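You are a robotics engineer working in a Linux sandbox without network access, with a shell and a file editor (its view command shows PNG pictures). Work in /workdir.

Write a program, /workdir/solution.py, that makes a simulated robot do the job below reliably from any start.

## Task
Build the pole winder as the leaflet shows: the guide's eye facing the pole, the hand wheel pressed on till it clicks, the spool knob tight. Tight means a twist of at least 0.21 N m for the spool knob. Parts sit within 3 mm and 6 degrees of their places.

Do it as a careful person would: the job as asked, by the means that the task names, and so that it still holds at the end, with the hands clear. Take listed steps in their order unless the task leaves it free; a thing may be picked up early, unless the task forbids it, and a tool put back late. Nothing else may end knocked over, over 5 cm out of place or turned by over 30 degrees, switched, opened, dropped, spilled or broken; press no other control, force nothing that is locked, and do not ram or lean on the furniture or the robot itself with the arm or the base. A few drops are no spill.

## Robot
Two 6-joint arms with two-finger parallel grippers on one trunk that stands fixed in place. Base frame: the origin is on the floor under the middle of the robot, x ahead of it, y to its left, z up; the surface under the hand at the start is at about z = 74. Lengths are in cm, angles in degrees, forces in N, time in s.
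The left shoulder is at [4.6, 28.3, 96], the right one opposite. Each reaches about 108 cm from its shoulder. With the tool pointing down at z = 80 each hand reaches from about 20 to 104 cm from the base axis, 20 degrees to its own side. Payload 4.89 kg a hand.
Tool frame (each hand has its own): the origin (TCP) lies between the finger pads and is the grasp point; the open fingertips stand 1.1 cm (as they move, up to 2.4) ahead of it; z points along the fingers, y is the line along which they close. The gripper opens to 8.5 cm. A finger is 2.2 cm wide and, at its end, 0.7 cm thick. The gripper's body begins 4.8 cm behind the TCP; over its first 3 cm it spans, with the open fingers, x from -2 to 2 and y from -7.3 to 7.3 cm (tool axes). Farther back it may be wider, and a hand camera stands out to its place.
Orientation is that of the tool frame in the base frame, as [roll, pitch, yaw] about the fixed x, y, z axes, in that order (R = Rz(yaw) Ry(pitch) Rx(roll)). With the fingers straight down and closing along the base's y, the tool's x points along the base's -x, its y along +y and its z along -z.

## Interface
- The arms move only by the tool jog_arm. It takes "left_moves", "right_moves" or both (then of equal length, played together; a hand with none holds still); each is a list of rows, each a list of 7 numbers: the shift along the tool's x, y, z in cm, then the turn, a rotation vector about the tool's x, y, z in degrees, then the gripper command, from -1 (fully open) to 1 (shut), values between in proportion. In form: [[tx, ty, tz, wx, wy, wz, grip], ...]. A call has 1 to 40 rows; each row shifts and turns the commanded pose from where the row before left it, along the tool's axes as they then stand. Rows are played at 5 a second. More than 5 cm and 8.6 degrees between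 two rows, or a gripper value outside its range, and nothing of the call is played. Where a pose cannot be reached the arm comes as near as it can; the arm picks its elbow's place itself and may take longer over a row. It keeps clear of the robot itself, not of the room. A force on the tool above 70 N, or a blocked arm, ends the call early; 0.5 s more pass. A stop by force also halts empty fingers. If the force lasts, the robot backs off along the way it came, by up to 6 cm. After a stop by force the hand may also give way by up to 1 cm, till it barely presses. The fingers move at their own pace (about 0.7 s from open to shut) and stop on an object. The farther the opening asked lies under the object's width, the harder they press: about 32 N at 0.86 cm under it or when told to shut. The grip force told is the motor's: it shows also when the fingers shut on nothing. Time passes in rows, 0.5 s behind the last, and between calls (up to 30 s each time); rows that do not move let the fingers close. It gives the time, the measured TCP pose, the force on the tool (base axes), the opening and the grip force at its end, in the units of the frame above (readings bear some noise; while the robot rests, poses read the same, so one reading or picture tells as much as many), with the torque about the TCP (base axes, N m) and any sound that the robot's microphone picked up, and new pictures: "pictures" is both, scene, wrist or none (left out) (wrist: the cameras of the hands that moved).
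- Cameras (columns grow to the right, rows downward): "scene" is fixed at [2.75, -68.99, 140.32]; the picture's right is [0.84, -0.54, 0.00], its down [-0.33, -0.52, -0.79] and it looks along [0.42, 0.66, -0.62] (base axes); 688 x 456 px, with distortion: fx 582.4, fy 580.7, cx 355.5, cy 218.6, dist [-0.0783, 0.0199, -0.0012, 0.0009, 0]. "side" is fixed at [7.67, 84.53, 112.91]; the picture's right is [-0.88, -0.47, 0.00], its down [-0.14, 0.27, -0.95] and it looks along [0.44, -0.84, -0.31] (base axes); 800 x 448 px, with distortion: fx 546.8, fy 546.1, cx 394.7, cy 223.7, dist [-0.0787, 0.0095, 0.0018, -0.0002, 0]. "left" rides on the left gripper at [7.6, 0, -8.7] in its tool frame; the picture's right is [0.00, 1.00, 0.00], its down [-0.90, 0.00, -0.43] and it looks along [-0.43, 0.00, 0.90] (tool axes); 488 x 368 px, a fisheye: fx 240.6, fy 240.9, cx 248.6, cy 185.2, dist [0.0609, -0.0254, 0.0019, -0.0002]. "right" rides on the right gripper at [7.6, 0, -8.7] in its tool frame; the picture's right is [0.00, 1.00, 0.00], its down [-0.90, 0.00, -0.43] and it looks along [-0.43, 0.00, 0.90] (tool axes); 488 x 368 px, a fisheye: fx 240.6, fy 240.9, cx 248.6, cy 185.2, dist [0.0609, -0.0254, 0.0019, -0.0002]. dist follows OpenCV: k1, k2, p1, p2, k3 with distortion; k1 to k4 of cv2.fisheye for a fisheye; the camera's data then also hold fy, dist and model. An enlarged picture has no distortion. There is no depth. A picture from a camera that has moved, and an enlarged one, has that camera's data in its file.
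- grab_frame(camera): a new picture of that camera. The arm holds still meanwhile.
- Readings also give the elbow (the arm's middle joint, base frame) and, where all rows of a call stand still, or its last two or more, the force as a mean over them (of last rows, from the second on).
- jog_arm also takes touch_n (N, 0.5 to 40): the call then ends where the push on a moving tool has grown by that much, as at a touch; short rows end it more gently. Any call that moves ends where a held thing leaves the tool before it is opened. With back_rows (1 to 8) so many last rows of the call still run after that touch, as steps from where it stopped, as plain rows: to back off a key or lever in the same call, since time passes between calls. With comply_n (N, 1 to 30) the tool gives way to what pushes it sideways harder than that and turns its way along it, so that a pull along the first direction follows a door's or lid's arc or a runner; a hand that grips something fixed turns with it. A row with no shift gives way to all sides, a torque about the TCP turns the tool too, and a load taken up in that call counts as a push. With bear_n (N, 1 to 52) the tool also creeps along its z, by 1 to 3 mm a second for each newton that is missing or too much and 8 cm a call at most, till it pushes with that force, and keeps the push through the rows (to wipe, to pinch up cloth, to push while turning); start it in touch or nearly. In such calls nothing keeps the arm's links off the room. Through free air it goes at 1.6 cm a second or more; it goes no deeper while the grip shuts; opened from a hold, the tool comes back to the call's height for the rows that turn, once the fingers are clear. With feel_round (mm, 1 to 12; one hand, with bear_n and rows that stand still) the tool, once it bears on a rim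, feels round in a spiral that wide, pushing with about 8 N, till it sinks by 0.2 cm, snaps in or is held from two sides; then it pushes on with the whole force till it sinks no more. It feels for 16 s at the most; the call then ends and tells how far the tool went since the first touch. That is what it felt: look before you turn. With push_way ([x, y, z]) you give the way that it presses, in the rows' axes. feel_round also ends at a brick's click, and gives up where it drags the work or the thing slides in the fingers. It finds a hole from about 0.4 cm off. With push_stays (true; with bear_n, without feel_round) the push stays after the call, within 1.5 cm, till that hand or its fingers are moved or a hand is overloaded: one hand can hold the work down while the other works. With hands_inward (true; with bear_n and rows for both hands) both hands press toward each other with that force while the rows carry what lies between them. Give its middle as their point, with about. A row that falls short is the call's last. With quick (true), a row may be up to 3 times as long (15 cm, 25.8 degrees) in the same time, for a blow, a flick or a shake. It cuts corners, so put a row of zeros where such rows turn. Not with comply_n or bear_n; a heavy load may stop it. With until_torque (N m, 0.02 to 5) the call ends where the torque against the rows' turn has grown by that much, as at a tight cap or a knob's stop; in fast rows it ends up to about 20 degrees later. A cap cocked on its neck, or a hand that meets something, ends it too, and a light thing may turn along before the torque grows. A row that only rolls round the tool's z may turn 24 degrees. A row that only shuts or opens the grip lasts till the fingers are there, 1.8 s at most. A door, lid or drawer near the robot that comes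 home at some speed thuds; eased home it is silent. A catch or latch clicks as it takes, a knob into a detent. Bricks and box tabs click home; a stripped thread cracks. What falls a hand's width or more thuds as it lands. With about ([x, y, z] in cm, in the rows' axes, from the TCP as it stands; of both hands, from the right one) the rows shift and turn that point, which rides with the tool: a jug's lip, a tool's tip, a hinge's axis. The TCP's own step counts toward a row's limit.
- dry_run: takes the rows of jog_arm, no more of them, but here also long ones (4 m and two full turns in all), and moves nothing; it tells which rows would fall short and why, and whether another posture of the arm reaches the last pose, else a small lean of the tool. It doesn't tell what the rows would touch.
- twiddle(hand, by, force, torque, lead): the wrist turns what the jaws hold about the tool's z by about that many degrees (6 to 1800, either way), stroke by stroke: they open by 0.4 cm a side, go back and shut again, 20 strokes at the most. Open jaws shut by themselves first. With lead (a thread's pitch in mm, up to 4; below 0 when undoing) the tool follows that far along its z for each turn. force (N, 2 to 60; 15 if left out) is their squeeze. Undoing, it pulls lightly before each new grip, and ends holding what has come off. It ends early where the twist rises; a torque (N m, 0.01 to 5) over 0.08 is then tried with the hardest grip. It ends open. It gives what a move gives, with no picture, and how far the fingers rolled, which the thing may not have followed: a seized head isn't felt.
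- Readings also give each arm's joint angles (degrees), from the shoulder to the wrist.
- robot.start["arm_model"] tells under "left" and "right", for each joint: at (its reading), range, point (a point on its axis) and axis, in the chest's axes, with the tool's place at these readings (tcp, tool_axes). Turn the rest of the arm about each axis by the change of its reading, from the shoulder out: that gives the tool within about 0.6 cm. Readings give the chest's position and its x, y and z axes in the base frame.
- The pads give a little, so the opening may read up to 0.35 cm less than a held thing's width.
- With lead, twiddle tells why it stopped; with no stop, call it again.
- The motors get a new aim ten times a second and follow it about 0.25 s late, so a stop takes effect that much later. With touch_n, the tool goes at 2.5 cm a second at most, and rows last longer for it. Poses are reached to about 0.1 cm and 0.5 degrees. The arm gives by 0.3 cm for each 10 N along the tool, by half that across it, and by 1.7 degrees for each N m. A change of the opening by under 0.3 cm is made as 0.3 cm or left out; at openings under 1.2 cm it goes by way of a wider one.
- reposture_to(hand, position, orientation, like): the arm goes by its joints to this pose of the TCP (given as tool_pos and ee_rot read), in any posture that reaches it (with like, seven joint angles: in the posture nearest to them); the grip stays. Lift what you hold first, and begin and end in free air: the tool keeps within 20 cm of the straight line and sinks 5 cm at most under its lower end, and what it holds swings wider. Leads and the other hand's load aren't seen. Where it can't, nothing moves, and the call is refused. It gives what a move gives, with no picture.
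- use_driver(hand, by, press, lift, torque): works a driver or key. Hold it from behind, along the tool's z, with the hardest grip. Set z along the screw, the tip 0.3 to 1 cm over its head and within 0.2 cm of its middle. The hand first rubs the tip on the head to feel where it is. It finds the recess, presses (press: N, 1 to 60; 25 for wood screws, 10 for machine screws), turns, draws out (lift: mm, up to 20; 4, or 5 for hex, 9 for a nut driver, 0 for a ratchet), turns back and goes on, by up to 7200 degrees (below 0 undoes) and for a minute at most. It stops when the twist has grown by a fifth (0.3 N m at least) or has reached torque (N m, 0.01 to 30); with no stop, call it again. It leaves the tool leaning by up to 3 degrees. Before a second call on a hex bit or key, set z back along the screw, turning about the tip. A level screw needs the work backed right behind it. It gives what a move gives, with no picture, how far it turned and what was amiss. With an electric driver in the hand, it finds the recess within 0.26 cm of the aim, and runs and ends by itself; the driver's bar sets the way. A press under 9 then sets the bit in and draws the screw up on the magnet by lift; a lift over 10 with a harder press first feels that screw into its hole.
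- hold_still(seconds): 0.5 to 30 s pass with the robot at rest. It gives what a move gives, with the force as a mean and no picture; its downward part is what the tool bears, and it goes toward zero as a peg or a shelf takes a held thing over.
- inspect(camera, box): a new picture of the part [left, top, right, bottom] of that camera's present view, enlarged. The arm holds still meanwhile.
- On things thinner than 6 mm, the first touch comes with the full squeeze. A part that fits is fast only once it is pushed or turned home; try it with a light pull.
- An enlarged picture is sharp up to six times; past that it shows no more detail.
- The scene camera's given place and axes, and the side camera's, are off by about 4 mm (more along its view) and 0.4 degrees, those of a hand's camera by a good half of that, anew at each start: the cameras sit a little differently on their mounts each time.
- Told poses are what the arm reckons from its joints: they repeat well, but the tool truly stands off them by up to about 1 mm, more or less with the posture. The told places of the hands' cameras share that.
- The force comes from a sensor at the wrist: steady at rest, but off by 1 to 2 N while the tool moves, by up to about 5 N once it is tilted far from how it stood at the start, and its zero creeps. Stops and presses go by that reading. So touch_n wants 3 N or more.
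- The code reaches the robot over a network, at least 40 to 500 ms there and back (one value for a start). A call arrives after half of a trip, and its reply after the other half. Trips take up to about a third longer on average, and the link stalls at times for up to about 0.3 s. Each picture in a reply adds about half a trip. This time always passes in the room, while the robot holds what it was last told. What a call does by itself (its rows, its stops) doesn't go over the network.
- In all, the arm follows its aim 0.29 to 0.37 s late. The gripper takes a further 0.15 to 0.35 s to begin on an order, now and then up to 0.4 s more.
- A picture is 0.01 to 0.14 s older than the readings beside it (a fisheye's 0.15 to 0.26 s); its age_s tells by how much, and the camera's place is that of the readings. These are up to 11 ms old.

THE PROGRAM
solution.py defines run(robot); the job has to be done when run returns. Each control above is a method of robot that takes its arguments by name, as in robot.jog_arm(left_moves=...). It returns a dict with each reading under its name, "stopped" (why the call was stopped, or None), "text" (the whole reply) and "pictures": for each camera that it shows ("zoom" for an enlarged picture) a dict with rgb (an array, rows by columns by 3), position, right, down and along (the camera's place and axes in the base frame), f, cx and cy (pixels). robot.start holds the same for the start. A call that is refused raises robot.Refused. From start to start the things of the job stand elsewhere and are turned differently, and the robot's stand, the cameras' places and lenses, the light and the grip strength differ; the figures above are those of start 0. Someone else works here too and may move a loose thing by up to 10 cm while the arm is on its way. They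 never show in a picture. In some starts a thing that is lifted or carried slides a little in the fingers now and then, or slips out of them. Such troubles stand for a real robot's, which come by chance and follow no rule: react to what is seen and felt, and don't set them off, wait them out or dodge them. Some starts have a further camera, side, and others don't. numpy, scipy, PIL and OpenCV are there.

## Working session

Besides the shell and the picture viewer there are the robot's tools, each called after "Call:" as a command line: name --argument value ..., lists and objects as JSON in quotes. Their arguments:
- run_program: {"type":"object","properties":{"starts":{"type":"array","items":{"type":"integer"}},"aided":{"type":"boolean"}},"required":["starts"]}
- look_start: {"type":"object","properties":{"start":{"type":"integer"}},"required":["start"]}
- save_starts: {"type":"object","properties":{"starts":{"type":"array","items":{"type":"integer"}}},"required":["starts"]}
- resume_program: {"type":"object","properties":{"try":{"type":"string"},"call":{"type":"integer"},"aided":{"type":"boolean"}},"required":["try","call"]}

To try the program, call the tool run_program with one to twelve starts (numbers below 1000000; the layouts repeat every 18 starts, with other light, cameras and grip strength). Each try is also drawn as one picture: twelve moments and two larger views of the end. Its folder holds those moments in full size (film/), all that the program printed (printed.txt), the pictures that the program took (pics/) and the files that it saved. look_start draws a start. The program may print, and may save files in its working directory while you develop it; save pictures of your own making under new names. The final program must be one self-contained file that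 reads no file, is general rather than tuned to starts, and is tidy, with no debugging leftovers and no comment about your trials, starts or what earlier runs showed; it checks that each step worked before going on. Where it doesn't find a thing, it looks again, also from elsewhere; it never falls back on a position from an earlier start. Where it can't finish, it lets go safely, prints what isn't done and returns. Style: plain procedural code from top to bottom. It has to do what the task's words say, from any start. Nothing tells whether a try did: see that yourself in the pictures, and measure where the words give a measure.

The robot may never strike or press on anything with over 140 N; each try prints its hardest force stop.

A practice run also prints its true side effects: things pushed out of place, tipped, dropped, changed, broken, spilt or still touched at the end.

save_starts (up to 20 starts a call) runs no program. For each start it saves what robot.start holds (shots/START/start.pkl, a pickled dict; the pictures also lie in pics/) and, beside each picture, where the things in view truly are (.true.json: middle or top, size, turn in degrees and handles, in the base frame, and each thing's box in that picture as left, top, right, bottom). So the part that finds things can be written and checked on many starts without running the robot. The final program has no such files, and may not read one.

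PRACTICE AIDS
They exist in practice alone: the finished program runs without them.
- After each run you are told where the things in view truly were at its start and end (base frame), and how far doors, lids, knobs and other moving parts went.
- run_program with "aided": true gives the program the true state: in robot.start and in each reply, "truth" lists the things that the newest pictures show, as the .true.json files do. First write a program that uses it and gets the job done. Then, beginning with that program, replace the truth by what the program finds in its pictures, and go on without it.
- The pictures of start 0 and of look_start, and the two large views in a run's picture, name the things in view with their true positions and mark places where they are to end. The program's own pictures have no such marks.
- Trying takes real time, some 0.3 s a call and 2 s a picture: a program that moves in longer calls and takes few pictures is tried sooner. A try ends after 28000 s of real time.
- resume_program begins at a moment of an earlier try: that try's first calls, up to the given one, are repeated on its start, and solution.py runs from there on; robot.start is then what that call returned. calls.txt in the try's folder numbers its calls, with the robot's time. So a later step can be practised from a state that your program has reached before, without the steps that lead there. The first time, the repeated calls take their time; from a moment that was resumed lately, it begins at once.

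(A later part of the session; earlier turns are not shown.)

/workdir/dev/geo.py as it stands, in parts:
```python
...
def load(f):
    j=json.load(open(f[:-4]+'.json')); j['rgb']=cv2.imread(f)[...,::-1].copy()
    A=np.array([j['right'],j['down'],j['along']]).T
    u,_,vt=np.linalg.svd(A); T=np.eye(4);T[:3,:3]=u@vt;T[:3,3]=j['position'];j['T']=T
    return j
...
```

```bash
cd /workdir && cat src/a_head.py src/b_shapes.py
```

```text
"""Builds the pole winder of the leaflet with two arms and their hand cameras.

Every part is known by its shape. Its pose (a 4x4 matrix in the base frame, cm) is found by fitting
the edges of that shape to pictures: where it lies, how it sits in the fingers and where it ended up.
"""
import cv2
import numpy as np
from scipy.spatial.transform import Rotation

HANDS = ("left", "right")
X, Y, Z = np.eye(3)


# ---------------------------------------------------------------- poses

def pose(xyz=(0, 0, 0), turn=(0, 0, 0)):
    """The pose with this origin and this rotation vector (degrees)."""
    T = np.eye(4)
    T[:3, :3] = cv2.Rodrigues(np.radians(np.asarray(turn, float)))[0]
    T[:3, 3] = xyz
    return T


def inverse(T):
    back = np.eye(4)
    back[:3, :3] = T[:3, :3].T
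    back[:3, 3] = -T[:3, 3] @ T[:3, :3]
    return back


def apply(T, points):
    return np.asarray(points, float) @ T[:3, :3].T + T[:3, 3]


def shifted(T, by):
    """The pose moved along the base axes."""
    return pose(by) @ T


def turn_of(T):
    return Rotation.from_matrix(T[:3, :3]).as_rotvec(degrees=True)


def unit(v):
    return np.asarray(v, float) / max(np.linalg.norm(v), 1e-9)


def angle(a, b):
    return np.degrees(np.arccos(np.clip(unit(a) @ unit(b), -1, 1)))


def gap(A, B):
    """Distance and angle between two poses."""
    return np.linalg.norm(A[:3, 3] - B[:3, 3]), np.linalg.norm(turn_of(inverse(A) @ B))


# ---------------------------------------------------------------- the shapes of the parts
# A solid is a row: middle (3), half sizes (3), 1 for a rod along z or 0 for a box, colour.
# An edge point is a row: place (3), direction (3). A part's origin is the middle of its foot.

WALNUT, BEECH, WHITE, RED, STEEL, BLACK, GREEN, BLUE, BRASS, SLATE = range(10)

# For each colour, the ranges of log(red / green), log(blue / green) and log(brightness).
COLOURS = np.array([
    [(0.15, 0.45), (-0.38, -0.08), (3.4, 5.05)], [(0.12, 0.42), (-0.60, -0.18), (3.8, 5.6)],
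    [(-0.03, 0.16), (-0.22, 0.02), (4.50, 5.7)], [(0.50, 1.50), (-0.30, 0.15), (3.0, 5.6)],
    [(-0.07, 0.17), (-0.20, 0.07), (3.50, 5.7)], [(-0.07, 0.15), (-0.14, 0.10), (2.3, 4.7)],
    [(-0.90, -0.3), (-0.70, -0.20), (3.0, 5.4)], [(-0.70, -0.05), (0.22, 1.00), (3.0, 5.4)],
    [(0.10, 0.60), (-1.80, -0.52), (3.00, 5.6)], [(-0.10, 0.10), (-0.12, 0.10), (4.1, 5.3)]])


def box(colour, x, y, z):
    """A box; each side is a range, or a half size about zero."""
    spans = [(-side, side) if np.isscalar(side) else side for side in (x, y, z)]
    return [*np.mean(spans, axis=1), *np.ptp(spans, axis=1) / 2, 0, colour]


def rod(colour, radius, z, x=0, y=0):
    return [x, y, np.mean(z), radius, radius, np.ptp(z) / 2, 1, colour]


def line(a, b):
    a, b = np.array(a, float), np.array(b, float)
    length = np.linalg.norm(b - a)
    count = int(min(length / 0.27, 4 * length ** 0.5 + 2)) + 1
    share = (np.arange(count)[:, None] + 0.5) / count
    return np.hstack([a + share * (b - a), np.tile(unit(b - a), (count, 1))])


def ring(radius, z, x=0, y=0):
    a = np.linspace(0, 2 * np.pi, 4 * int(2.5 + 4 * radius), endpoint=False)
    return np.column_stack([x + radius * np.cos(a), y + radius * np.sin(a), z + 0 * a, -np.sin(a), np.cos(a), 0 * a])


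def frame(x, y, z, half_x, half_y, corner=0.0):
    """A level rectangle, with its rounded corners left out."""
    along_x = [line((x - half_x + corner, y + s * half_y, z), (x + half_x - corner, y + s * half_y, z)) for s in SIDES]
    along_y = [line((x + s * half_x, y - half_y + corner, z), (x + s * half_x, y + half_y - corner, z)) for s in SIDES]
    return np.vstack(along_x + along_y)


def distance(points, solids):
    """How far each point is from the nearest solid; below zero inside one."""
    off = points[:, None] - solids[:, :3]
    out = np.abs(off) - solids[:, 3:6]
    is_rod = solids[:, 6] > 0
    out[:, is_rod, 0] = np.linalg.norm(off[:, is_rod, :2], axis=2) - solids[is_rod, 3]
    out[:, is_rod, 1] = -1e3
    return (np.linalg.norm(np.maximum(out, 0), axis=2) + np.minimum(out.max(2), 0)).min(1)


def creases(solids):
    """The edge points of the solids taken as one body."""
    edges = []
    for *middle, hx, hy, hz, is_rod, _ in solids:
        if is_rod:
            rims = np.vstack([ring(hx, middle[2] + s * hz, *middle[:2]) for s in SIDES])
            edges.append(np.hstack([rims, np.cross(rims[:, 3:], Z)]))
            continue
        for k in range(3):
            u, v, w = np.roll(np.diag([hx, hy, hz]), k, axis=0)
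            four = np.vstack([line(middle + i * v + j * w - u, middle + i * v + j * w + u) for i, j in CORNERS])
            edges.append(np.hstack([four, np.tile(unit(v), (len(four), 1))]))
    edges = np.vstack(edges)
    first, second = edges[:, 6:], np.cross(edges[:, 3:6], edges[:, 6:])
    filled = sum(distance(edges[:, :3] + 0.03 * (i * first + j * second), solids) < 0 for i, j in CORNERS)
    edges = edges[filled % 2 == 1, :6]
    return edges[np.unique(np.round(edges[:, :3] / 0.2 + 0.13), axis=0, return_index=True)[1]]


def skin(solids):
    """Points spread over the solids' faces, each with its colour."""
    spots = []
    for *middle, hx, hy, hz, is_rod, colour in solids:
        half = np.array([hx, hy, hz])
        if is_rod:
            local = [ring(hx, z)[::3, :3] for z in np.linspace(-hz, hz, int(hz) + 3)[1:-1]]
            local += [ring(0.65 * hx, s * hz)[::3, :3] for s in SIDES]
        else:
            ticks = [np.linspace(-h, h, int(2 * h ** 0.5) + 3)[1:-1] for h in half]
            local = [np.stack(np.meshgrid(*ticks[:k], [s * half[k]], *ticks[k + 1:]), -1).reshape(-1, 3)
                     for k in range(3) for s in SIDES]
        points = np.vstack(local) + middle
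        spots.append(np.column_stack([points, np.full(len(points), colour)]))
    spots = np.vstack(spots)
    return spots[distance(spots[:, :3], solids) > -0.01]


def shape_of(solids, marks=(), edges=None, spin=180, usual=((0, 0, 0),), fallen=()):
    """spin: the turn about z that leaves the shape as it was (0: any); usual, fallen: turns in which it may rest."""
    solids = np.array(solids, float)
    low, high = (solids[:, :3] - solids[:, 3:6]).min(0), (solids[:, :3] + solids[:, 3:6]).max(0)
    return dict(solids=solids, edges=np.vstack([creases(solids) if edges is None else edges, *marks]),
                skin=skin(solids), middle=(low + high) / 2, size=high - low, spin=spin, usual=usual, fallen=fallen)


SIDES = (-1, 1)
CORNERS = [(i, j) for i in SIDES for j in SIDES]
FLAT, LEANING, ON_BACK, ON_SIDE, OVER = (0, 0, 0), (30, 0, 0), (0, 90, 0), (90, 0, 0), (180, 0, 0)

BOARD_THICK = 0.9

# In the base's frame the pole runs along x, with the hand wheel toward +x.
BASE_TOP, SOCKET_FLOOR, POST_TOP = 2.5, 0.5, 9.9
POLE_LINE, UPRIGHT_AT = 3.6, 11.5
GUIDE_AT, POST_AT = (5.5, -4.6), (-5.5, -4.6)
NOTCH, PRONG_TOP, SHAFT_SEAT, COLLAR, SHAFT_END = 7.5, 9.85, 1.5, 13.6, 15.0

SHAPES = {
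    "base": shape_of(
        [box(WALNUT, 14.5, 8, (0, BASE_TOP)), rod(STEEL, 0.39, (BASE_TOP, POST_TOP - 0.1), *POST_AT),
         *[box(WALNUT, 3.95, (POLE_LINE + s * 2.92, POLE_LINE + s * 3.46), (BASE_TOP, 3.18)) for s in SIDES],
         *[box(WALNUT, (s * 8.62, s * 9.14), (POLE_LINE - 2, POLE_LINE + 2), (BASE_TOP, 3.18)) for s in SIDES]],
        [*[frame(s * UPRIGHT_AT, POLE_LINE, BASE_TOP, 1.29, 2.99) for s in SIDES],
         frame(*GUIDE_AT, BASE_TOP, 0.97, 0.97), ring(0.3, POST_TOP, *POST_AT)], spin=360),
    "upright": shape_of(
        [box(BEECH, 1.1, 2.8, (0, NOTCH)), *[box(BEECH, 1.1, (s * 1.27, s * 2.8), (NOTCH, PRONG_TOP)) for s in SIDES],
         *[rod(STEEL, 0.3, (PRONG_TOP, 10.67), 0, s * 2.05) for s in SIDES]],
        [ring(0.2, 10.77, 0, s * 2.05) for s in SIDES], fallen=(ON_BACK, ON_SIDE)),
    "pan": shape_of(
        [box(STEEL, 8.5, 2.8, (0, 0.1)), *[box(STEEL, 8.5, (s * 2.7, s * 2.8), (0, 2)) for s in SIDES],
         *[box(STEEL, (s * 8.4, s * 8.5), 2.8, (0, 2)) for s in SIDES]],
        edges=np.vstack([frame(0, 0, 2, 8.5, 2.8, 0.6), frame(0, 0, 0, 8.5, 2.8, 0.6)]), fallen=(OVER,)),
    "bearing": shape_of(
        [box(WHITE, 1.47, 1.2, (0, 0.95)), *[box(WHITE, 1.16, (s * 0.54, s * 1.2), (0.95, 1.93)) for s in SIDES],
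         *[box(WHITE, 1.16, (s * 0.75, s * 1.2), (1.93, 2.18)) for s in SIDES],
         *[box(WHITE, (i * 1.16, i * 1.47), (j * 0.76, j * 1.69), (0, 2.18)) for i, j in CORNERS]],
        fallen=(ON_BACK, ON_SIDE, OVER)),
    "pole": shape_of(
        [rod(WHITE, 2.5, (-8.58, 8.58)), rod(STEEL, 2.38, (-9.76, 9.76)), rod(STEEL, 0.48, (9.76, SHAFT_END)),
         rod(STEEL, 0.48, (-13.48, -9.76)), rod(STEEL, 0.89, (13.22, COLLAR))], spin=0, usual=(ON_BACK,)),
    "keeper": shape_of(
        [box(RED, 1.1, 2.8, (0, 1.4))], [ring(0.46, z, 0, s * 2.05) for s in SIDES for z in (0, 1.4)],
        fallen=(ON_BACK, ON_SIDE)),
    "wheel": shape_of(
        [rod(BLACK, 2.78, (1.66, 2.7)), rod(BLACK, 1.22, (0, 1.66))], [ring(2.61, 2.88)], spin=0, fallen=(OVER,)),
    "pad": shape_of(
        [rod(GREEN, 2, (0, 0.97))], [ring(0.5, z) for z in (0, 0.97)], spin=0, usual=(FLAT, LEANING), fallen=(ON_BACK,)),
    "spool": shape_of(
        [rod(BEECH, 2.2, (0, 0.45)), rod(BLUE, 1.97, (0.45, 5.03)), rod(BEECH, 2.2, (5.03, 5.47))],
        [ring(0.57, z) for z in (0, 5.47)], spin=0, fallen=(ON_BACK,)),
    "knob": shape_of(
        [rod(BRASS, 1.57, (0.6, 1.7)), rod(BRASS, 0.9, (0, 0.6))], [ring(0.53, z) for z in (0, 1.7)],
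        spin=0, usual=(FLAT, LEANING), fallen=(OVER, ON_BACK)),
    "guide": shape_of(
        [box(BEECH, 0.8, 0.8, (0, 6.95))],
        [ring(radius, 0)[:, [0, 2, 1, 3, 5, 4]] + [0, 0, 7.83, 0, 0, 0] for radius in (0.49, 0.9)],
        fallen=(ON_BACK, ON_SIDE)),
    "board": shape_of([box(SLATE, 43, 15, (-BOARD_THICK, 0))], edges=frame(0, 0, 0, 42.95, 14.95)),
    "leaflet": shape_of(
        [box(WHITE, 21, (0, 29.7), (-0.2, 0))], edges=frame(0, 14.85, 0, 21, 14.85), spin=360, usual=((62, 0, 0),)),
    "rest": shape_of(
        [box(BEECH, 7.5, 3.2, (0, 0.4)),
         *[box(BEECH, (i * 5.7, i * 6.8), (j * 1.5, j * 2.8), (0.4, 1.7)) for i, j in CORNERS]]),
}
```

```bash
cd /workdir && cat src/c_fit.py
```

```text
# ---------------------------------------------------------------- fitting shapes to pictures

def project(pic, points, camera=None):
    """Pixels of base-frame points in an enlarged picture; points behind the camera land far off it."""
    v = apply(inverse(pic["T"] if camera is None else camera), points).reshape(-1, 3)
    return v[:, :2] / np.maximum(v[:, 2:], 1e-3) * pic["f"] + [pic["cx"], pic["cy"]]


def rays(pic, pixels):
    return np.column_stack([(pixels - [pic["cx"], pic["cy"]]) / pic["f"], np.ones(len(pixels))]) @ pic["T"][:3, :3].T


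def in_picture(pic, pixels, margin=3):
    rows, columns = pic["rgb"].shape[:2]
    return np.all((pixels > margin) & (pixels < [columns - 1 - margin, rows - 1 - margin]), axis=-1)


def sample(image, pixels):
    """The image's values at these pixels, which may have any shape."""
    flat = pixels.reshape(-1, 2).astype(np.float32)
    flat = np.vstack([flat, np.zeros((512 - len(flat) % 512, 2), np.float32)]).reshape(-1, 512, 2)
    values = cv2.remap(image, flat, None, cv2.INTER_LINEAR, borderMode=cv2.BORDER_REPLICATE)
    values = values.reshape(-1, *image.shape[2:])[:pixels.size // 2]
    return values.reshape(*pixels.shape[:-1], *image.shape[2:])


def slopes(pic):
    """Slopes of the three colours along the columns and the rows, in units of the picture's grain."""
    if "slopes" not in pic:
        level = cv2.GaussianBlur(np.log(pic["rgb"].astype(np.float32) + 30), (0, 0), 0.9)
        both = [cv2.Sobel(level, cv2.CV_32F, 1, 0) / 8, cv2.Sobel(level, cv2.CV_32F, 0, 1) / 8]
        grain = max(float(np.median(np.linalg.norm(both[0], axis=2))), 0.004)
        pic["slopes"] = [slope / grain for slope in both]
    return pic["slopes"]


def hidden(points, eye, solids):
    """Which of the points the solids hide from the eye (all in one frame)."""
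    start = points[:, None] - solids[:, :3]
    way = (eye - points)[:, None] + 1e-9
    half = solids[:, 3:6] - 0.015
    low, high = (-half - start) / way, (half - start) / way
    enter, leave = np.minimum(low, high).max(2), np.maximum(low, high).min(2)
    a = (way[..., :2] ** 2).sum(2)
    b = (start[..., :2] * way[..., :2]).sum(2)
    spread = b * b - a * ((start[..., :2] ** 2).sum(2) - half[:, 0] ** 2)
    root = np.sqrt(np.maximum(spread, 0))
    is_rod = solids[:, 6] > 0
    enter = np.where(is_rod, np.maximum(enter, (-b - root) / a), enter)
    leave = np.where(is_rod, np.minimum(leave, (-b + root) / a), leave)
    return ((leave > np.maximum(enter, 0)) & (enter < 1)).any(1)


def unblocked(pic, points, others):
    """Which base-frame points are in the picture and not behind one of the others (solids, pose) or a finger."""
    free = in_picture(pic, project(pic, points))
    for solids, T in [*others, *pic.get("fingers", [])]:
        if free.any():
            back = inverse(T)
            free[free] = ~hidden(apply(back, points[free]), apply(back, pic["T"][:3, 3]), solids)
    return free


def outline(shape, eye):
    """The shape's edge points, and the flanks of its rods, that an eye at this place (own frame) sees."""
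    edges = [shape["edges"]]
    for x, y, z, radius, _, half, is_rod, _ in shape["solids"]:
        away = np.hypot(eye[0] - x, eye[1] - y)
        if is_rod and away > 1.5 * radius and half > 0.25:
            for side in SIDES:
                a = np.arctan2(eye[1] - y, eye[0] - x) + side * np.arccos(radius / away)
                foot = np.array([x + radius * np.cos(a), y + radius * np.sin(a), z])
                edges.append(line(foot - half * Z, foot + half * Z))
    edges = np.vstack(edges)
    edges = edges[~hidden(edges[:, :3], eye, shape["solids"])]
    sight = edges[:, :3] - eye
    return edges[np.abs((sight * edges[:, 3:]).sum(1)) < 0.96 * np.linalg.norm(sight, axis=1)]


def seen_edges(shape, T, pic, others=()):
    """The shape's edge points (own frame) that this picture should show, and their directions."""
    edges = outline(shape, apply(inverse(T), pic["T"][:3, 3]))
    edges = edges[unblocked(pic, apply(T, edges[:, :3]), others)]
    return edges[:, :3], edges[:, 3:]


def edge_pixels(pic, points, directions, T):
    """Where edge points fall in the picture, and the unit vectors along the edges there."""
    at = project(pic, apply(T, points))
    along = project(pic, apply(T, points + 0.01 * directions)) - at
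    return at, along / np.maximum(np.linalg.norm(along, axis=1, keepdims=True), 1e-9)


def match_edges(shape, T, pic, reach, others=()):
    """For each visible edge point, the picture's nearest clear edge within about reach (cm) of it."""
    if not in_picture(pic, project(pic, apply(T, shape["edges"][:, :3]))).any():
        return None
    points, directions = seen_edges(shape, T, pic, others)
    if len(points) < 5:
        return None
    at, along = edge_pixels(pic, points, directions, T)
    across = along[:, ::-1] * [-1, 1]
    scale = pic["f"] / np.linalg.norm(apply(T, points).mean(0) - pic["T"][:3, 3])
    width = max(reach * scale, 1.3)
    steps = np.arange(-np.ceil(2 * width) - 1, np.ceil(2 * width) + 2)
    run = np.array([-1, 0, 1]) * np.clip(0.06 * scale, 0.7, 3)
    grid = at[:, None, None] + steps[:, None, None] * across[:, None, None] + run[:, None] * along[:, None, None]
    gx, gy = (sample(slope, grid).mean(2) for slope in slopes(pic))
    strength, askew = (np.linalg.norm(gx * v[:, :1, None] + gy * v[:, 1:, None], axis=2) for v in (across, along))
    before, here, after = strength[:, :-2], strength[:, 1:-1], strength[:, 2:]
    clear = np.where((here >= before) & (here > after), np.maximum(here - 1.2 - 2 * askew[:, 1:-1], 0), 0)
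    offset = steps[1:-1] + 0.5 * (after - before) / np.maximum(2 * here - before - after, 1e-6)
    merit = clear / (clear + 4) * np.exp(-0.5 * np.minimum((offset / width) ** 2, 50))
    best = np.arange(len(points)), merit.argmax(1)
    offset = np.where(clear[best] > 0, offset[best], 0)
    return dict(pic=pic, points=points, across=across, goal=at + offset[:, None] * across, scale=scale, width=width,
                weight=clear[best] / (clear[best] + 3) / (1 + (1.5 * offset / width) ** 2),
                hit=np.minimum(clear[best] / 1.5, 1) * np.exp(-0.5 * (offset / width) ** 2))


def misfit(match, T, camera=None):
    """The weighted distances between the shape's edge points and their matches."""
    pixels = project(match["pic"], apply(T, match["points"]), camera)
    miss = ((pixels - match["goal"]) * match["across"]).sum(1) / match["width"]
    return 2 * np.sqrt(match["weight"]) * miss


def least_squares(residual, x, rounds=3):
    """Gauss-Newton steps with slopes by differences."""
    for _ in range(rounds):
        r = residual(x)
        J = np.column_stack([(residual(x + 1e-3 * e) - r) / 1e-3 for e in np.eye(len(x))])
        x = x - np.linalg.solve(J.T @ J + 1e-6 * np.eye(len(x)), J.T @ r)
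    return x


def matches_in(pics, shape, T, reach, others=()):
    return [match for match in (match_edges(shape, T, pic, reach, others) for pic in pics) if match]


def fit(shape, T, pics, spread, reaches, others=(), pivot=None):
    """The pose near T that fits the pictures best.

    spread: how far it may well be off along (cm) and about (degrees) the axes of pivot, which by default are the
    base axes at the shape's middle. reaches: how far each round looks for edges.
    """
    pivot = pose(apply(T, shape["middle"])) if pivot is None else pivot
    local = inverse(pivot) @ T
    spread = np.asarray(spread, float)
    change = np.zeros(6)

    def moved(x):
        return pivot @ pose(x[:3] * spread[:3], x[3:] * spread[3:]) @ local

    for reach in reaches:
        matches = matches_in(pics, shape, moved(change), reach, others)
        change = least_squares(lambda x: np.concatenate([x] + [misfit(m, moved(x)) for m in matches]), change, 1)
    return moved(change)


def colour_share(shape, T, pics, others=()):
    """How well the pictures show the shape's colours where its faces should be (0 to 1)."""
    shares = [[]]
    for pic in pics:
        spots = shape["skin"][in_picture(pic, project(pic, apply(T, shape["skin"][:, :3])))]
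        spots = spots[~hidden(spots[:, :3], apply(inverse(T), pic["T"][:3, 3]), shape["solids"])]
        spots = spots[unblocked(pic, apply(T, spots[:, :3]), others)]
        if len(spots):
            if "soft" not in pic:
                pic["soft"] = np.log(cv2.GaussianBlur(pic["rgb"].astype(np.float32), (0, 0), 1.0) + 10)
            red, green, blue = sample(pic["soft"], project(pic, apply(T, spots[:, :3]))).T
            seen = np.column_stack([red - green, blue - green, (red + green + blue) / 3])
            low, high = COLOURS[spots[:, 3].astype(int)].transpose(2, 0, 1)
            shares.append(np.exp(-(((seen - np.clip(seen, low, high)) / [0.06, 0.06, 0.2]) ** 2).sum(1)))
    shares = np.concatenate(shares)
    return shares.mean() if len(shares) else 0.0


def quality(shape, T, pics, others=()):
    """How well the pictures bear out this pose, by edges and colours (0 to 1)."""
    hits = np.concatenate([[]] + [m["hit"] for m in matches_in(pics, shape, T, 0.08, others)])
    return hits.sum() / (len(hits) + 6) * min(1.0, 0.15 + 1.1 * colour_share(shape, T, pics, others))


# ---------------------------------------------------------------- searching pictures for a shape

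BINS = 12


def edge_rays(pic):
    """Rays through the picture's edge pixels, rays a little way along each edge, and the edges' strengths."""
    if "edges" not in pic:
        gx, gy = slopes(pic)
        strongest = (gx ** 2 + gy ** 2).argmax(2)[..., None]
        gx, gy = (np.take_along_axis(g, strongest, 2)[..., 0] for g in (gx, gy))
        thin = cv2.Canny(*((50 * g).clip(-3e4, 3e4).astype(np.int16) for g in (gx, gy)), 80, 160, L2gradient=True)
        rows, columns = np.nonzero(thin)
        along = np.column_stack([-gy[rows, columns], gx[rows, columns]])
        strength = np.linalg.norm(along, axis=1)
        pic["edges"] = np.column_stack([columns, rows]), along / strength[:, None], strength / (strength + 2)
    pixels, along, strength = pic["edges"]
    return rays(pic, pixels), rays(pic, pixels + along), strength


def edge_map(pics, height, corner, cells, cell):
    """The pictures' edges as they would lie on a level plane: a grid for each direction of edge."""
    grids = np.zeros((BINS, *cells), np.uint8)
    for pic in pics:
        first, second, strength = edge_rays(pic)
        eye = pic["T"][:3, 3]
        a, b = (eye[:2] + ray[:, :2] * (height - eye[2]) / np.minimum(ray[:, 2:], -1e-3) for ray in (first, second))
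        at = np.round((a - corner) / cell).astype(int)
        way = np.round(np.arctan2(*(b - a).T[::-1]) * BINS / np.pi).astype(int) % BINS
        inside = np.all((at >= 0) & (at < cells), axis=1)
        np.maximum.at(grids, (way[inside], *at[inside].T), (200 * strength[inside]).astype(np.uint8))
    grids = np.maximum(grids, np.maximum(np.roll(grids, 1, 0), np.roll(grids, -1, 0)) // 4 * 3)
    return np.array([np.maximum(grid, cv2.dilate(grid, np.ones((3, 3), np.uint8)) // 4 * 3) for grid in grids])


def resting(shape, turn, floor):
    """The shape turned so, with its middle over the origin and its lowest point on the floor."""
    T = pose(turn=turn)
    middle = apply(T, shape["middle"])
    return shifted(T, (-middle[0], -middle[1], floor - apply(T, shape["edges"][:, :3])[:, 2].min()))


def scan(shape, lying, pics, middle, radius, count):
    """The likeliest poses, within radius of middle, among all turns and shifts of lying on its level."""
    edges = outline(shape, apply(inverse(lying), (0, 0, 1e3)))
    edges = edges[::1 + len(edges) // 130]
    points, ways = apply(lying, edges[:, :3]), edges[:, 3:] @ lying[:3, :3].T
    extent = np.linalg.norm(points[:, :2], axis=1).max()
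    cell = max(extent / 45, 0.12, np.max(radius) / 250)
    margin = int(extent / cell) + 2
    size = (2 * np.ones(2) * radius / cell).astype(int) + 1
    corner = np.asarray(middle[:2]) - radius
    levels = np.round(points[:, 2] / (3 * cell)) * 3 * cell
    maps = {z: edge_map(pics, z, corner - margin * cell, size + 2 * margin, cell) for z in set(levels)}
    span = shape["spin"] if abs(lying[2, 2]) > 0.99 else 360
    best, best_yaw = np.zeros(size, np.uint16), np.zeros(size)
    for yaw in np.linspace(0, span, int(span / min(12, 110 * cell / extent)) + 1, endpoint=False):
        turn = pose(turn=yaw * Z)
        at = np.round(apply(turn, points)[:, :2] / cell).astype(int) + margin
        bins = np.round(np.arctan2(*apply(turn, ways).T[1::-1]) * BINS / np.pi).astype(int) % BINS
        total = np.zeros(size, np.uint16)
        for z, way, (i, j) in zip(levels, bins, at):
            total += maps[z][way, i:i + size[0], j:j + size[1]]
        best_yaw[total > best] = yaw
        best = np.maximum(best, total)
    apart = 2 * int(max(0.5, extent / 8) / cell) + 1
    peaks = np.argwhere((best == cv2.dilate(best, np.ones((apart, apart), np.uint8))) & (best > 40 * len(points)))
    peaks = peaks[np.argsort(-best[tuple(peaks.T)].astype(int))[:count]]
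    return [pose((*(corner + peak * cell), 0), best_yaw[tuple(peak)] * Z) @ lying for peak in peaks]
```

```bash
cd /workdir && cat src/d_arm.py src/e_move.py src/f_world.py
```

```text
# ---------------------------------------------------------------- the arms' geometry

SHOULDER = np.array([6.0, 42.0, 96.0])
UPPER_ARM, FOREARM, WRIST_ASIDE, WRIST_LINK, TOOL_LENGTH = 42.5, 39.2, 13.35, 10.0, 24.2
JOINT_LOW = np.array([-100, -85, 8, -60, 22, -168])
JOINT_HIGH = np.array([110, 105, 158, 265, 158, 168])
WIDE_OPEN = 8.5


def side_of(hand):
    return 1 if hand == "left" else -1


def joints_for(hand, tools):
    """Joint angles for a stack of tool poses, elbow up; nan where the arm is too short."""
    side = side_of(hand)
    way = tools[:, :3, 2]
    wrist = tools[:, :3, 3] - TOOL_LENGTH * way - SHOULDER * [1, side, 1]
    with np.errstate(invalid="ignore", divide="ignore"):
        heading = np.arctan2(wrist[:, 1], wrist[:, 0]) + side * np.arcsin(WRIST_ASIDE / np.hypot(*wrist[:, :2].T))
        ahead = np.column_stack([np.cos(heading), np.sin(heading), 0 * heading])
        aside = np.cross(Z, ahead)
        link = np.cross(way, aside)
        link /= np.linalg.norm(link, axis=1, keepdims=True)
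        out, up = ((wrist - WRIST_LINK * link) * ahead).sum(1), (wrist - WRIST_LINK * link)[:, 2]
        elbow = np.arccos((out ** 2 + up ** 2 - UPPER_ARM ** 2 - FOREARM ** 2) / (2 * UPPER_ARM * FOREARM))
        lift = np.arctan2(out, up) - np.arctan2(FOREARM * np.sin(elbow), UPPER_ARM + FOREARM * np.cos(elbow))
        pitch = np.arctan2(link[:, 2], (link * ahead).sum(1))
        swing = np.arccos(np.clip(-side * (way * aside).sum(1), -1, 1))
        roll = np.arctan2(-side * (tools[:, :3, 1] * link).sum(1), -(tools[:, :3, 0] * link).sum(1))
    return np.degrees(np.column_stack([-side * heading, lift, elbow, lift + elbow + pitch, swing, roll]))


def arm_at(hand, joints):
    """For a stack of joint angles: the tool poses, and balls (x, y, z, radius) that cover the arm's links."""
    side = side_of(hand)
    heading, lift, elbow, bend, swing, roll = np.radians(joints).T[:, :, None]
    ahead = np.cos(heading) * X - side * np.sin(heading) * Y
    inward = -side * np.cross(Z, ahead)
    shoulder = SHOULDER * [1, side, 1] + 0 * ahead
    knee = shoulder + UPPER_ARM * (np.sin(lift) * ahead + np.cos(lift) * Z)
    cuff = knee + FOREARM * (np.sin(lift + elbow) * ahead + np.cos(lift + elbow) * Z)
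    link = np.cos(bend - lift - elbow) * ahead + np.sin(bend - lift - elbow) * Z
    wrist = cuff + WRIST_ASIDE * inward + WRIST_LINK * link
    way = np.cos(swing) * inward + side * np.sin(swing) * np.cross(link, inward)
    x = -np.cos(roll) * link + side * np.sin(roll) * np.cross(way, link)
    tools = np.tile(np.eye(4), (len(joints), 1, 1))
    tools[:, :3] = np.stack([x, np.cross(way, x), way, wrist + TOOL_LENGTH * way], axis=2)
    links = [(shoulder + 13.8 * inward, knee + 13.8 * inward, 6.5, 6), (knee, cuff, 5.5, 7),
             (cuff + 7 * inward, cuff + WRIST_ASIDE * inward, 5.5, 2), (wrist - 2 * way, wrist + 8 * way, 5, 3)]
    balls = [np.column_stack([a + share * (b - a), np.full(len(a), radius)])
             for a, b, radius, count in links for share in np.linspace(0, 1, count)]
    return tools, np.stack(balls, axis=1)


def joint_room(joints):
    """Degrees to the nearest end of a joint's range; below zero out of reach."""
    return np.nan_to_num(np.minimum(joints - JOINT_LOW, JOINT_HIGH - joints).min(1), nan=-99)


def fingertip(width):
    """How far the fingertips stand ahead of the tool's origin at this opening."""
    return np.sqrt(5.75 ** 2 - (width / 2 - 0.565) ** 2) - 3.3


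def finger_solids(width):
    tip, inner = fingertip(width), width / 2
    return np.array([solid for s in SIDES for solid in (
        box(BLACK, 1.15, (s * (inner + 0.02), s * (inner + 0.8)), (tip - 3.8, tip + 0.05)),
        box(BLACK, 1.0, (s * (inner + 0.5), s * (inner + 1.7)), (tip - 3.8, tip - 1.6)),
        box(BLACK, 2.0, (s * (inner + 0.1), s * (inner + 3.3)), (-9, tip - 3.8)))] + [box(BLACK, 3, 4, (-14, -6))])


def hand_balls(width):
    """Balls (x, y, z, radius; tool frame) that cover the gripper and its camera."""
    tip, inner = fingertip(width), width / 2
    balls = [(0, 0, -10, 4), (0, 0, -13.5, 4.3), (8.3, 0, -10.2, 2.6), (5.5, 0, -12, 2), (0, 0, -7, 2.1)]
    for s in SIDES:
        balls += [(x, s * (inner + 0.37), tip - back, 0.37) for x in (-0.78, 0, 0.78) for back in (0.32, 1.1, 2.2, 3.3)]
        for x in (-0.7, 0.7):
            balls += [(x, s * (inner + 1), tip - 2.8, 0.7), (x, s * (inner + 1.9), tip - 5, 1.3),
                      (x, s * (inner / 2 + 3.6), -7.5, 1.6), (x, s * (inner / 2 + 1.6), -5.8, 1.3)]
    return np.array(balls, float)


# ---------------------------------------------------------------- talking to the robot

link = {}       # "robot": the robot itself
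reading = {}    # its newest readings
order = {}      # hand -> the gripper command in force


def call(control, **arguments):
    reply = getattr(link["robot"], control)(**arguments)
    reading.update(reply)
    return reply


def tool(hand):
    T = pose(reading[hand + "_tool_pos"])
    T[:3, :3] = Rotation.from_euler("xyz", reading[hand + "_ee_rot"], degrees=True).as_matrix()
    return T


def opening(hand):
    return reading[hand + "_width"]


def between(A, B, share):
    """The pose this share of the way from A to B."""
    T = A @ pose(turn=share * turn_of(inverse(A) @ B))
    T[:3, 3] = A[:3, 3] + share * (B[:3, 3] - A[:3, 3])
    return T


def rows_through(hand, poses, step):
    """Rows that lead the tool along the poses at an even pace of about step (cm a row), easing in and out."""
    poses = [tool(hand), *poses]
    legs = [gap(a, b) for a, b in zip(poses, poses[1:])]
    marks = np.cumsum([0] + [max(far / step, turn / min(8, 2.5 * step), 1e-6) for far, turn in legs])
    count = int(np.ceil(marks[-1]))
    paces = np.array([0.3, 0.7] + [1.0] * (count - 2) + [0.7, 0.3] if count > 2 else [1.0] * count)
    rows, last = [], poses[0]
    for mark in np.cumsum(paces) / paces.sum() * marks[-1]:
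        k = min(np.searchsorted(marks, mark), len(poses) - 1)
        here = between(poses[k - 1], poses[k], (mark - marks[k - 1]) / (marks[k] - marks[k - 1]))
        move = inverse(last) @ here
        rows.append([float(v) for v in (*move[:3, 3], *turn_of(move), order[hand])])
        last = here
    return rows


def play(hand, rows, **options):
    """Plays the rows; returns why they were stopped, or None."""
    for first in range(0, len(rows), 40):
        stopped = call("jog_arm", **{hand + "_moves": rows[first:first + 40]}, **options)["stopped"]
        if stopped:
            return stopped
    return None


def still(hand, count):
    return [[0.0] * 6 + [order[hand]]] * count


def set_opening(hand, width):
    order[hand] = float(np.clip(1 - 2 * width / WIDE_OPEN, -1, 1))
    return play(hand, still(hand, 5))


# ---------------------------------------------------------------- what is known of the table

things = {}     # name -> pose, of everything that has been found and is not in a hand
held = {}       # hand -> (name, the thing's pose in the tool frame)
mount = {}      # hand -> how its camera truly stands off the told place
level = {"board": 74 + BOARD_THICK}

STANDING = (1, 1, 0.01, 0.05, 0.05, 10)
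ANY_WAY = (1, 1, 0.5, 10, 10, 10)
COARSE = (0.4, 0.3, 0.25, 0.2, 0.15, 0.1)
FINE = (0.15, 0.1, 0.08, 0.06, 0.05, 0.05)


def kind_of(name):
    return name.split()[0]


def shape_named(name):
    return SHAPES[kind_of(name)]


def middle_of(name):
    return apply(things[name], shape_named(name)["middle"])


def others_than(*names):
    return [(shape_named(name)["solids"], T) for name, T in things.items() if name not in (*names, "board")]


def overlaps(shape, T, others):
    """Whether the shape at this pose would be inside one of the others."""
    inner = apply(T, 0.8 * shape["skin"][:, :3] + 0.2 * shape["middle"])
    return any((distance(apply(inverse(P), inner), solids) < 0.05).mean() > 0.15 for solids, P in others)


def candidates(kind, pics, middle, radius, others, fallen=False, floors=None):
    """(quality, pose) of the places within radius of middle where the pictures may show this kind of thing."""
    shape = SHAPES[kind]
    found = []
    for turn in shape["usual"] + (shape["fallen"] if fallen else ()):
        askew = turn == LEANING
        for floor in floors or [level["board"] - (BOARD_THICK if askew or kind == "leaflet" else 0)]:
            rough = scan(shape, resting(shape, turn, floor), pics, middle, radius, 40)
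            rough = [T for T in rough if not overlaps(shape, T, others) and colour_share(shape, T, pics) > 0.3]
            for T in rough[:6]:
                for start in (T, pose(apply(T, shape["middle"]), 180 * Z) @ pose(-apply(T, shape["middle"])) @ T):
                    spread = ANY_WAY if askew or kind in ("pole", "leaflet") else STANDING
                    fitted = fit(shape, start, pics, spread, COARSE, others)
                    found.append((quality(shape, fitted, pics, others), fitted))
                    if kind not in ("base", "pole"):
                        break
    return sorted(found, key=lambda candidate: -candidate[0])


def calibrate(pics):
    """Fits the cameras' mounts and the base's pose to pictures of the base from several sides."""
    shape, first = SHAPES["base"], things["base"]
    spread = np.array([0.3, 0.3, 0.4, 0.3, 0.3, 0.3] * 2 + [1, 1, 0.15, 3])
    change = np.zeros(16)

    def unpack(x):
        x = x * spread
        return {hand: pose(*x[6 * k:6 * k + 6].reshape(2, 3)) for k, hand in enumerate(HANDS)}, \
            first @ pose(x[12:15], x[15] * Z)

    def residual(x):
        mounts, T = unpack(x)
        return np.concatenate([x] + [0.2 * misfit(m, T, m["pic"]["told"] @ mounts[m["pic"]["hand"]]) for m in matches])

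    for reach in (0.6, 0.5, 0.4, 0.3, 0.3, 0.2, 0.2, 0.15, 0.1, 0.1, 0.1, 0.08, 0.08):
        matches = matches_in(pics, shape, things["base"], reach)
        change = least_squares(residual, change, 1)
        mounts, things["base"] = unpack(change)
        mount.update(mounts)
        for pic in pics:
            pic["T"] = pic["told"] @ mount[pic["hand"]]
    level["board"] = things["base"][2, 3]
    return quality(shape, things["base"], pics)
```

```bash
cd /workdir && cat dev/e4.py dev/data.py dev/t_survey.py dev/mont.py; cat dev/xlib.py; ls runs
```

```text
import pickle,time
def down(yaw,tilt=0): return pose(turn=(0,0,yaw))@pose(turn=(0,180-tilt,0))
CP=np.array([7.6,0,-8.7])
def aim(P,dist,yaw,tilt):
    T=down(yaw,tilt-8);d=T[:3,:3]@np.array([-np.sin(np.radians(8)),0,np.cos(np.radians(8))])
    T[:3,3]=np.array(P)-dist*d-T[:3,:3]@CP;return T
def goj(h,T):
    q=joints_for(h,np.array([tool(h),T]))
    if joint_room(q[1:])[0]<0:return False
    st=play(h,rows_through(h,arm_at(h,np.linspace(q[0],q[1],12))[0][1:],4.5)+still(h,4))
    if st or gap(tool(h),T)[0]>.4:print('STOP',st,gap(tool(h),T),q)
    return True
def run(robot):
    link['robot']=robot;reading.update(robot.start);order.update(left=-1,right=-1)
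    out=[];truth={}
    def tr(r):
        for t in r.get('truth',[]):truth[(t['name'],tuple(t['centre']))]=t
    tr(robot.start)
    def z(h,box,name):
        r=robot.inspect(camera=h,box=[int(b) for b in box]);tr(r)
        p=r['pictures']['zoom'];p['hand']=h;p['tool']=tool(h);p['name']=name;out.append(p)
    t0=time.time()
    for h in HANDS:play(h,rows_through(h,[pose((45,side_of(h)*42,112))@down(0)],4.5))
    for h in HANDS:
        s=side_of(h)
        for x,y,tilt in ((66,42,12),(38,42,6),(38,16,6),(66,16,12),(95,25,32)) if s>0 else ((66,-34,12),(38,-34,6),(38,-9,6),(66,-9,12),(92,-12,32)):
            if goj(h,aim((x,y,75),46/np.cos(np.radians(tilt)),0,tilt)):z(h,[141,4,356,219],'survey')
            else:print('unreach',h,x,y)
        goj(h,pose((45,s*42,112))@down(0))
    b=[t for t in truth.values() if t['name']=='winder base'][0]
    for h in HANDS:
        s=side_of(h)
        for yaw,tilt in ((0,5),(-80*s,28),(0,35),(-140*s,20),(50*s,15)):
            if goj(h,aim((*b['centre'][:2],77.5),36,yaw,tilt)):z(h,[158,20,338,200],'calib')
            else:print('unreach',h,yaw,tilt)
        goj(h,pose((45,s*42,112))@down(0))
    pickle.dump((out,list(truth.values()),robot.start['pictures']),open('survey.pkl','wb'))
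    print('took',time.time()-t0)
import pickle,glob
NAMES={'winder base':'base','drip pan':'pan','upright':'upright','bearing':'bearing','keeper':'keeper','wrapped pole':'pole','felt brake pad':'pad','twine spool':'spool','twine guide':'guide','hand wheel':'wheel','spool knob':'knob','winder board':'board','winder leaflet':'leaflet','pole rest':'rest'}
def true_pose(t):
    k=NAMES[t['name']]
    if k=='pole':
        T=pose(t['centre'],(0,0,t['yaw']))@pose(turn=(90,0,0));return T@pose((0,0,-.75))
    T=pose(t['centre'],(0,0,t['yaw']));T[2,3]=t['centre'][2]-t['size'][2]/2
    if abs(T[2,3]-74.9)<.12:T[2,3]=74.9
    return T
def sets():
    for f in sorted(glob.glob('runs/00[89]*/survey.pkl')):
        pics,truth,start=pickle.load(open(f,'rb'))
        for p in pics+list(start.values()):
            A=np.array([p['right'],p['down'],p['along']]).T;u,_,vt=np.linalg.svd(A);T=np.eye(4);T[:3,:3]=u@vt;T[:3,3]=p['position'];p['told']=p['T']=T
        yield f.split('/')[1],pics,truth,start
import time,sys
for f in 'src/a_head src/b_shapes src/c_fit src/f_world dev/data'.split(): exec(open(f'{f}.py').read())
np.set_printoptions(precision=2,suppress=True,linewidth=200)
for n,(name,pics,truth,start) in enumerate(sets()):
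    if n%2!=int(sys.argv[1]):continue
    things.clear();level['board']=74.9;t0=time.time()
    sv=[p for p in pics if p['name']=='survey'];cal=[p for p in pics if p['name']=='calib']
    c=candidates('base',sv,(65,5),np.array([50,65]),[])
    things['base']=c[0][1];q=calibrate(cal)
    tb=[true_pose(t) for t in truth if t['name']=='winder base'][0]
    print(name,'base',np.array([a for a,_ in c[:3]]),'cal %.2f'%q,things['base'][:3,3]-tb[:3,3],*[np.r_[mount[h][:3,3],turn_of(mount[h])] for h in HANDS])
    for p in sv:p['T']=p['told']@mount[p['hand']]
    out=''
    for k in 'board leaflet pole pan upright spool wheel keeper bearing guide pad knob'.split():
        if k in('board','leaflet'):c=candidates(k,sv,(70,5),np.array([55,65]),others_than())
        else:c=candidates(k,sv,things['board'][:3,3],50,others_than())
        tt=[t for t in truth if NAMES[t['name']]==k];out+=f' |{k}'
        for i in range(2 if k in('upright','keeper','bearing') else 1):
            if not c:out+=' NONE';continue
            q,T=c[0];things[f'{k} {i}' if i else k]=T;m=apply(T,SHAPES[k]['middle'])
            e=min([np.linalg.norm((m-t['centre'])[:2]) for t in tt] or [-1])
            out+=' %.2f'%q+('(%.1f)'%e if e>.25 else '')
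            c=[x for x in c if np.linalg.norm(apply(x[1],SHAPES[k]['middle'])-m)>2.2]
        out+=' /%.2f'%(c[0][0] if c else 0)
    print('   ',out,'%.0fs'%(time.time()-t0),flush=True)
import sys,cv2,glob,numpy as np
def mont(files,out,cols=3,size=None):
    I=[cv2.imread(f) for f in files]
    if size: I=[cv2.resize(i,(size,int(i.shape[0]*size/i.shape[1])),interpolation=cv2.INTER_AREA if size<i.shape[1] else cv2.INTER_CUBIC) for i in I]
    H=max(i.shape[0] for i in I);W=max(i.shape[1] for i in I)
    rows=(len(I)+cols-1)//cols
    M=np.zeros((rows*H,cols*W,3),np.uint8)
    for k,(i,f) in enumerate(zip(I,files)):
        i=i.copy();cv2.putText(i,f.split('/')[-1][:-4],(3,14),0,.45,(0,255,255),1)
        M[k//cols*H:k//cols*H+i.shape[0],k%cols*W:k%cols*W+i.shape[1]]=i
    cv2.imwrite(out,M)
if __name__=='__main__':
    mont(sys.argv[3:],'/tmp/m.png',int(sys.argv[1]),int(sys.argv[2]))
import numpy as np, cv2, time, pickle
from scipy.spatial.transform import Rotation as Rot
S={}
def note(r):
    S['r']=r
    return r
def pose(h):
    r=S['r']
    return np.array(r[h+'_tool_pos'],float), Rot.from_euler('xyz',r[h+'_ee_rot'],degrees=True).as_matrix()
def down(yaw):
    return Rot.from_euler('xyz',[180,0,180+yaw],degrees=True).as_matrix()
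def rows_to(p,R,p1,R1,g,step=4.5,turn=8.0):
    w=Rot.from_matrix(R.T@R1).as_rotvec(degrees=True)
    n=max(1,int(np.ceil(np.linalg.norm(p1-p)/step+np.linalg.norm(w)/turn*0)),int(np.ceil(np.linalg.norm(w)/turn)))
    out=[];Rc=R.copy();dR=Rot.from_rotvec(w/n,degrees=True).as_matrix()
    for i in range(n):
        out.append([*(Rc.T@((p1-p)/n)),*(w/n),g]);Rc=Rc@dR
    return [[float(v) for v in r] for r in out]
G={'left':-1,'right':-1}
def go(robot,h,p1,R1=None,g=None,step=4.5,**k):
    p,R=pose(h)
    if R1 is None:R1=R
    if g is not None:G[h]=g
    rows=rows_to(p,R,np.array(p1,float),R1,G[h],step)
    while rows:
        r=note(robot.jog_arm(**{h+'_moves':rows[:40]},**k));rows=rows[40:]
        if r['stopped']:print('STOP',r['stopped']);break
    q,Q=pose(h)
    pass
    return r
CP=np.array([7.6,0,-8.7]); CA=np.array([[0,1,0],[-.903,0,-.43],[-.43,0,.903]])
def fish(h,P):
    p,R=pose(h)
    v=CA@(R.T@(np.array(P)-p)-CP)
    th=np.arctan2(np.hypot(v[0],v[1]),v[2]);d=[0.0609,-0.0254,0.0019,-0.0002]
    td=th*(1+d[0]*th**2+d[1]*th**4+d[2]*th**6+d[3]*th**8)
    return np.array([248.6,185.2])+240.7*td*v[:2]/max(1e-9,np.hypot(v[0],v[1])),np.linalg.norm(v)
def zoom(robot,h,P,half):
    u,d=fish(h,P);s=max(40,240*half/d)
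    box=[int(u[0]-s),int(u[1]-s*.754),int(u[0]+s),int(u[1]+s*.754)]
    r=robot.inspect(camera=h,box=box)
    z=r['pictures']['zoom']
    print('zoom',box,r['text'],{k:(np.round(v,4) if k not in('rgb','model') else getattr(v,'shape',v)) for k,v in z.items()})
    return z
def view(robot,h,P,dist,yaw,tilt):
    """camera looks at P from dist; tilt = angle of the view from the vertical"""
    R=down(yaw)@Rot.from_euler('y',-(tilt-15),degrees=True).as_matrix()
    d=R@np.array([-np.sin(np.radians(15)),0,np.cos(np.radians(15))])
    return go(robot,h,np.array(P)-dist*d-R@CP,R)
002_start0
003_start0
004_start0
005_start0
006_start0
007_start0
008_start16
008_start3
008_start9
009_start1
009_start10
009_start13
009_start15
009_start17
009_start2
009_start25
009_start32
009_start5
```

View /workdir/start0/pics/000_scene.png

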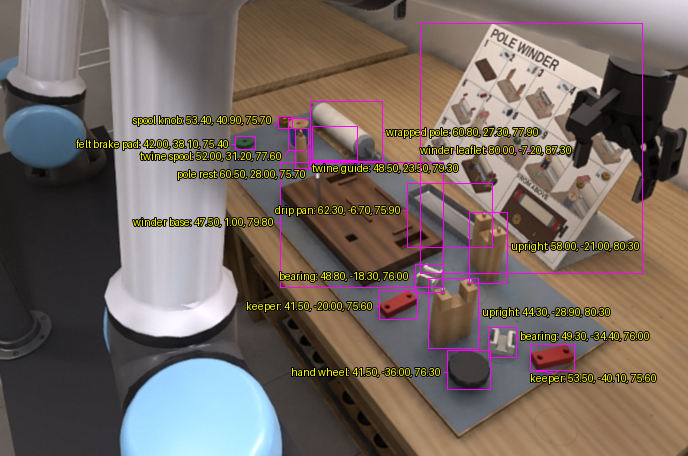

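```bash
cd /workdir && ls runs/00[2-7]_start0/pics | head -80; ls runs/009_start1/ runs/009_start1/pics | head -40
```

```text
runs/002_start0/pics:
000_left.json
000_left.png
000_right.json
000_right.png
000_scene.json
000_scene.png
000_side.json
000_side.png
001_zoom.json
001_zoom.png
002_zoom.json
002_zoom.png
003_zoom.json
003_zoom.png
004_zoom.json
004_zoom.png
005_zoom.json
005_zoom.png
006_zoom.json
006_zoom.png

runs/003_start0/pics:
000_left.json
000_left.png
000_right.json
000_right.png
000_scene.json
000_scene.png
000_side.json
000_side.png
001_zoom.json
001_zoom.png
002_zoom.json
002_zoom.png
003_zoom.json
003_zoom.png
004_zoom.json
004_zoom.png
005_zoom.json
005_zoom.png
006_zoom.json
006_zoom.png

runs/004_start0/pics:
000_left.json
000_left.png
000_right.json
000_right.png
000_scene.json
000_scene.png
000_side.json
000_side.png
002_right.json
002_right.png
004_zoom.json
004_zoom.png
007_zoom.json
007_zoom.png
009_zoom.json
009_zoom.png
012_zoom.json
012_zoom.png
014_zoom.json
014_zoom.png
016_zoom.json
016_zoom.png
019_zoom.json
019_zoom.png
021_zoom.json
021_zoom.png
023_zoom.json
023_zoom.png
026_zoom.json
026_zoom.png
028_zoom.json
028_zoom.png
030_zoom.json
030_zoom.png

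runs/009_start1/:
calls.txt
film
film.png
pics
printed.txt
solution.py
survey.pkl

runs/009_start1/pics:
000_left.json
000_left.png
000_right.json
000_right.png
000_scene.json
000_scene.png
000_side.json
000_side.png
005_zoom.json
005_zoom.png
007_zoom.json
007_zoom.png
010_zoom.json
010_zoom.png
012_zoom.json
012_zoom.png
015_zoom.json
015_zoom.png
019_zoom.json
019_zoom.png
021_zoom.json
021_zoom.png
024_zoom.json
024_zoom.png
026_zoom.json
026_zoom.png
029_zoom.json
029_zoom.png
033_zoom.json
033_zoom.png
```

```bash
cd /workdir && python dev/mont.py 3 480 runs/003_start0/pics/00[1-6]_zoom.png
```

```text
(no output)
```

View /tmp/m.png

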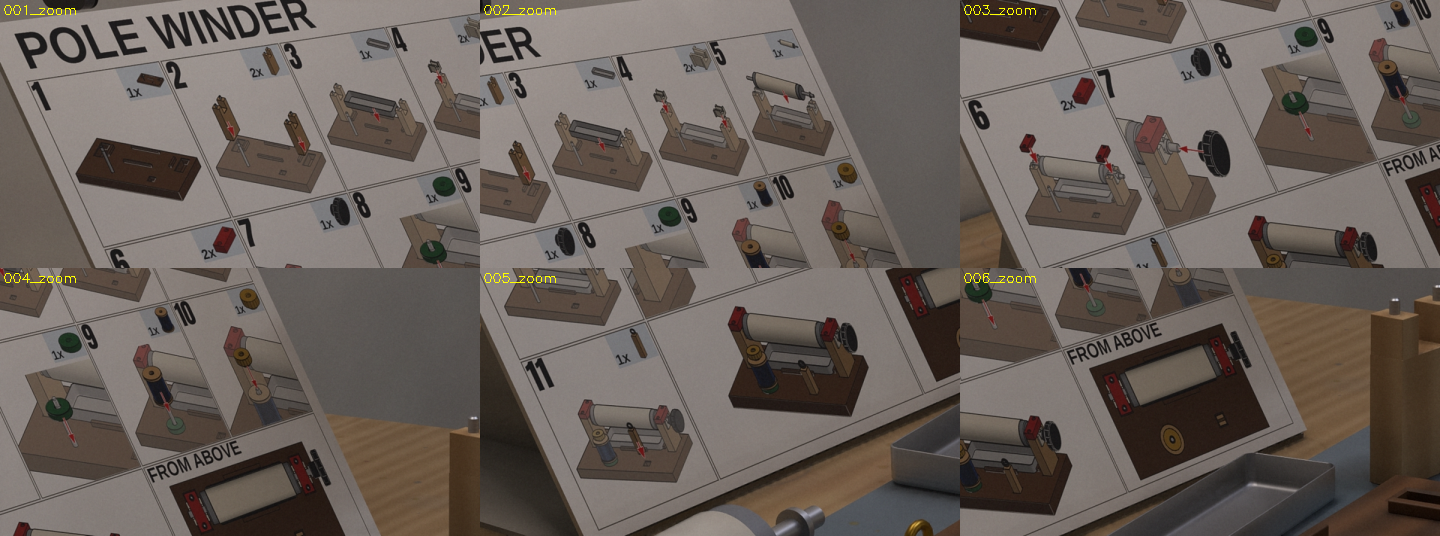

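```bash
cd /workdir && python dev/mont.py 2 700 start0/pics/000_side.png runs/009_start1/pics/000_side.png runs/009_start5/pics/000_scene.png runs/008_start3/pics/000_scene.png; cat runs/009_start5/calls.txt | head -20; cat runs/009_start5/printed.txt; python - <<'E'
import json,glob
for s in range(18):
    d={}
    for f in glob.glob(f'shots/{s}/pics/*.true.json')+glob.glob(f'shots/{s}/*.true.json'):
        j=json.load(open(f)); j=j if isinstance(j,list) else j.get('things',j)
        for t in j:d[(t['name'],tuple(t['centre']))]=t
    print(s,len(d),end='; ')
E
```

```text
1 3.0 s jog_arm
2 5.5 s jog_arm
3 8.7 s jog_arm
4 9.2 s inspect
5 12.6 s jog_arm
6 12.9 s inspect
7 16.3 s jog_arm
8 16.5 s inspect
9 20.0 s jog_arm
10 20.2 s inspect
11 23.2 s jog_arm
12 23.5 s inspect
13 27.5 s jog_arm
14 30.6 s jog_arm
15 30.9 s inspect
16 34.3 s jog_arm
17 34.5 s inspect
18 38.0 s jog_arm
19 38.2 s inspect
20 41.6 s jog_arm
took 102.89636540412903
0 16; 1 16; 2 16; 3 15; 4 16; 5 16; 6 16; 7 16; 8 16; 9 16; 10 16; 11 16; 12 16; 13 16; 14 16; 15 16; 16 16; 17 16; 
```

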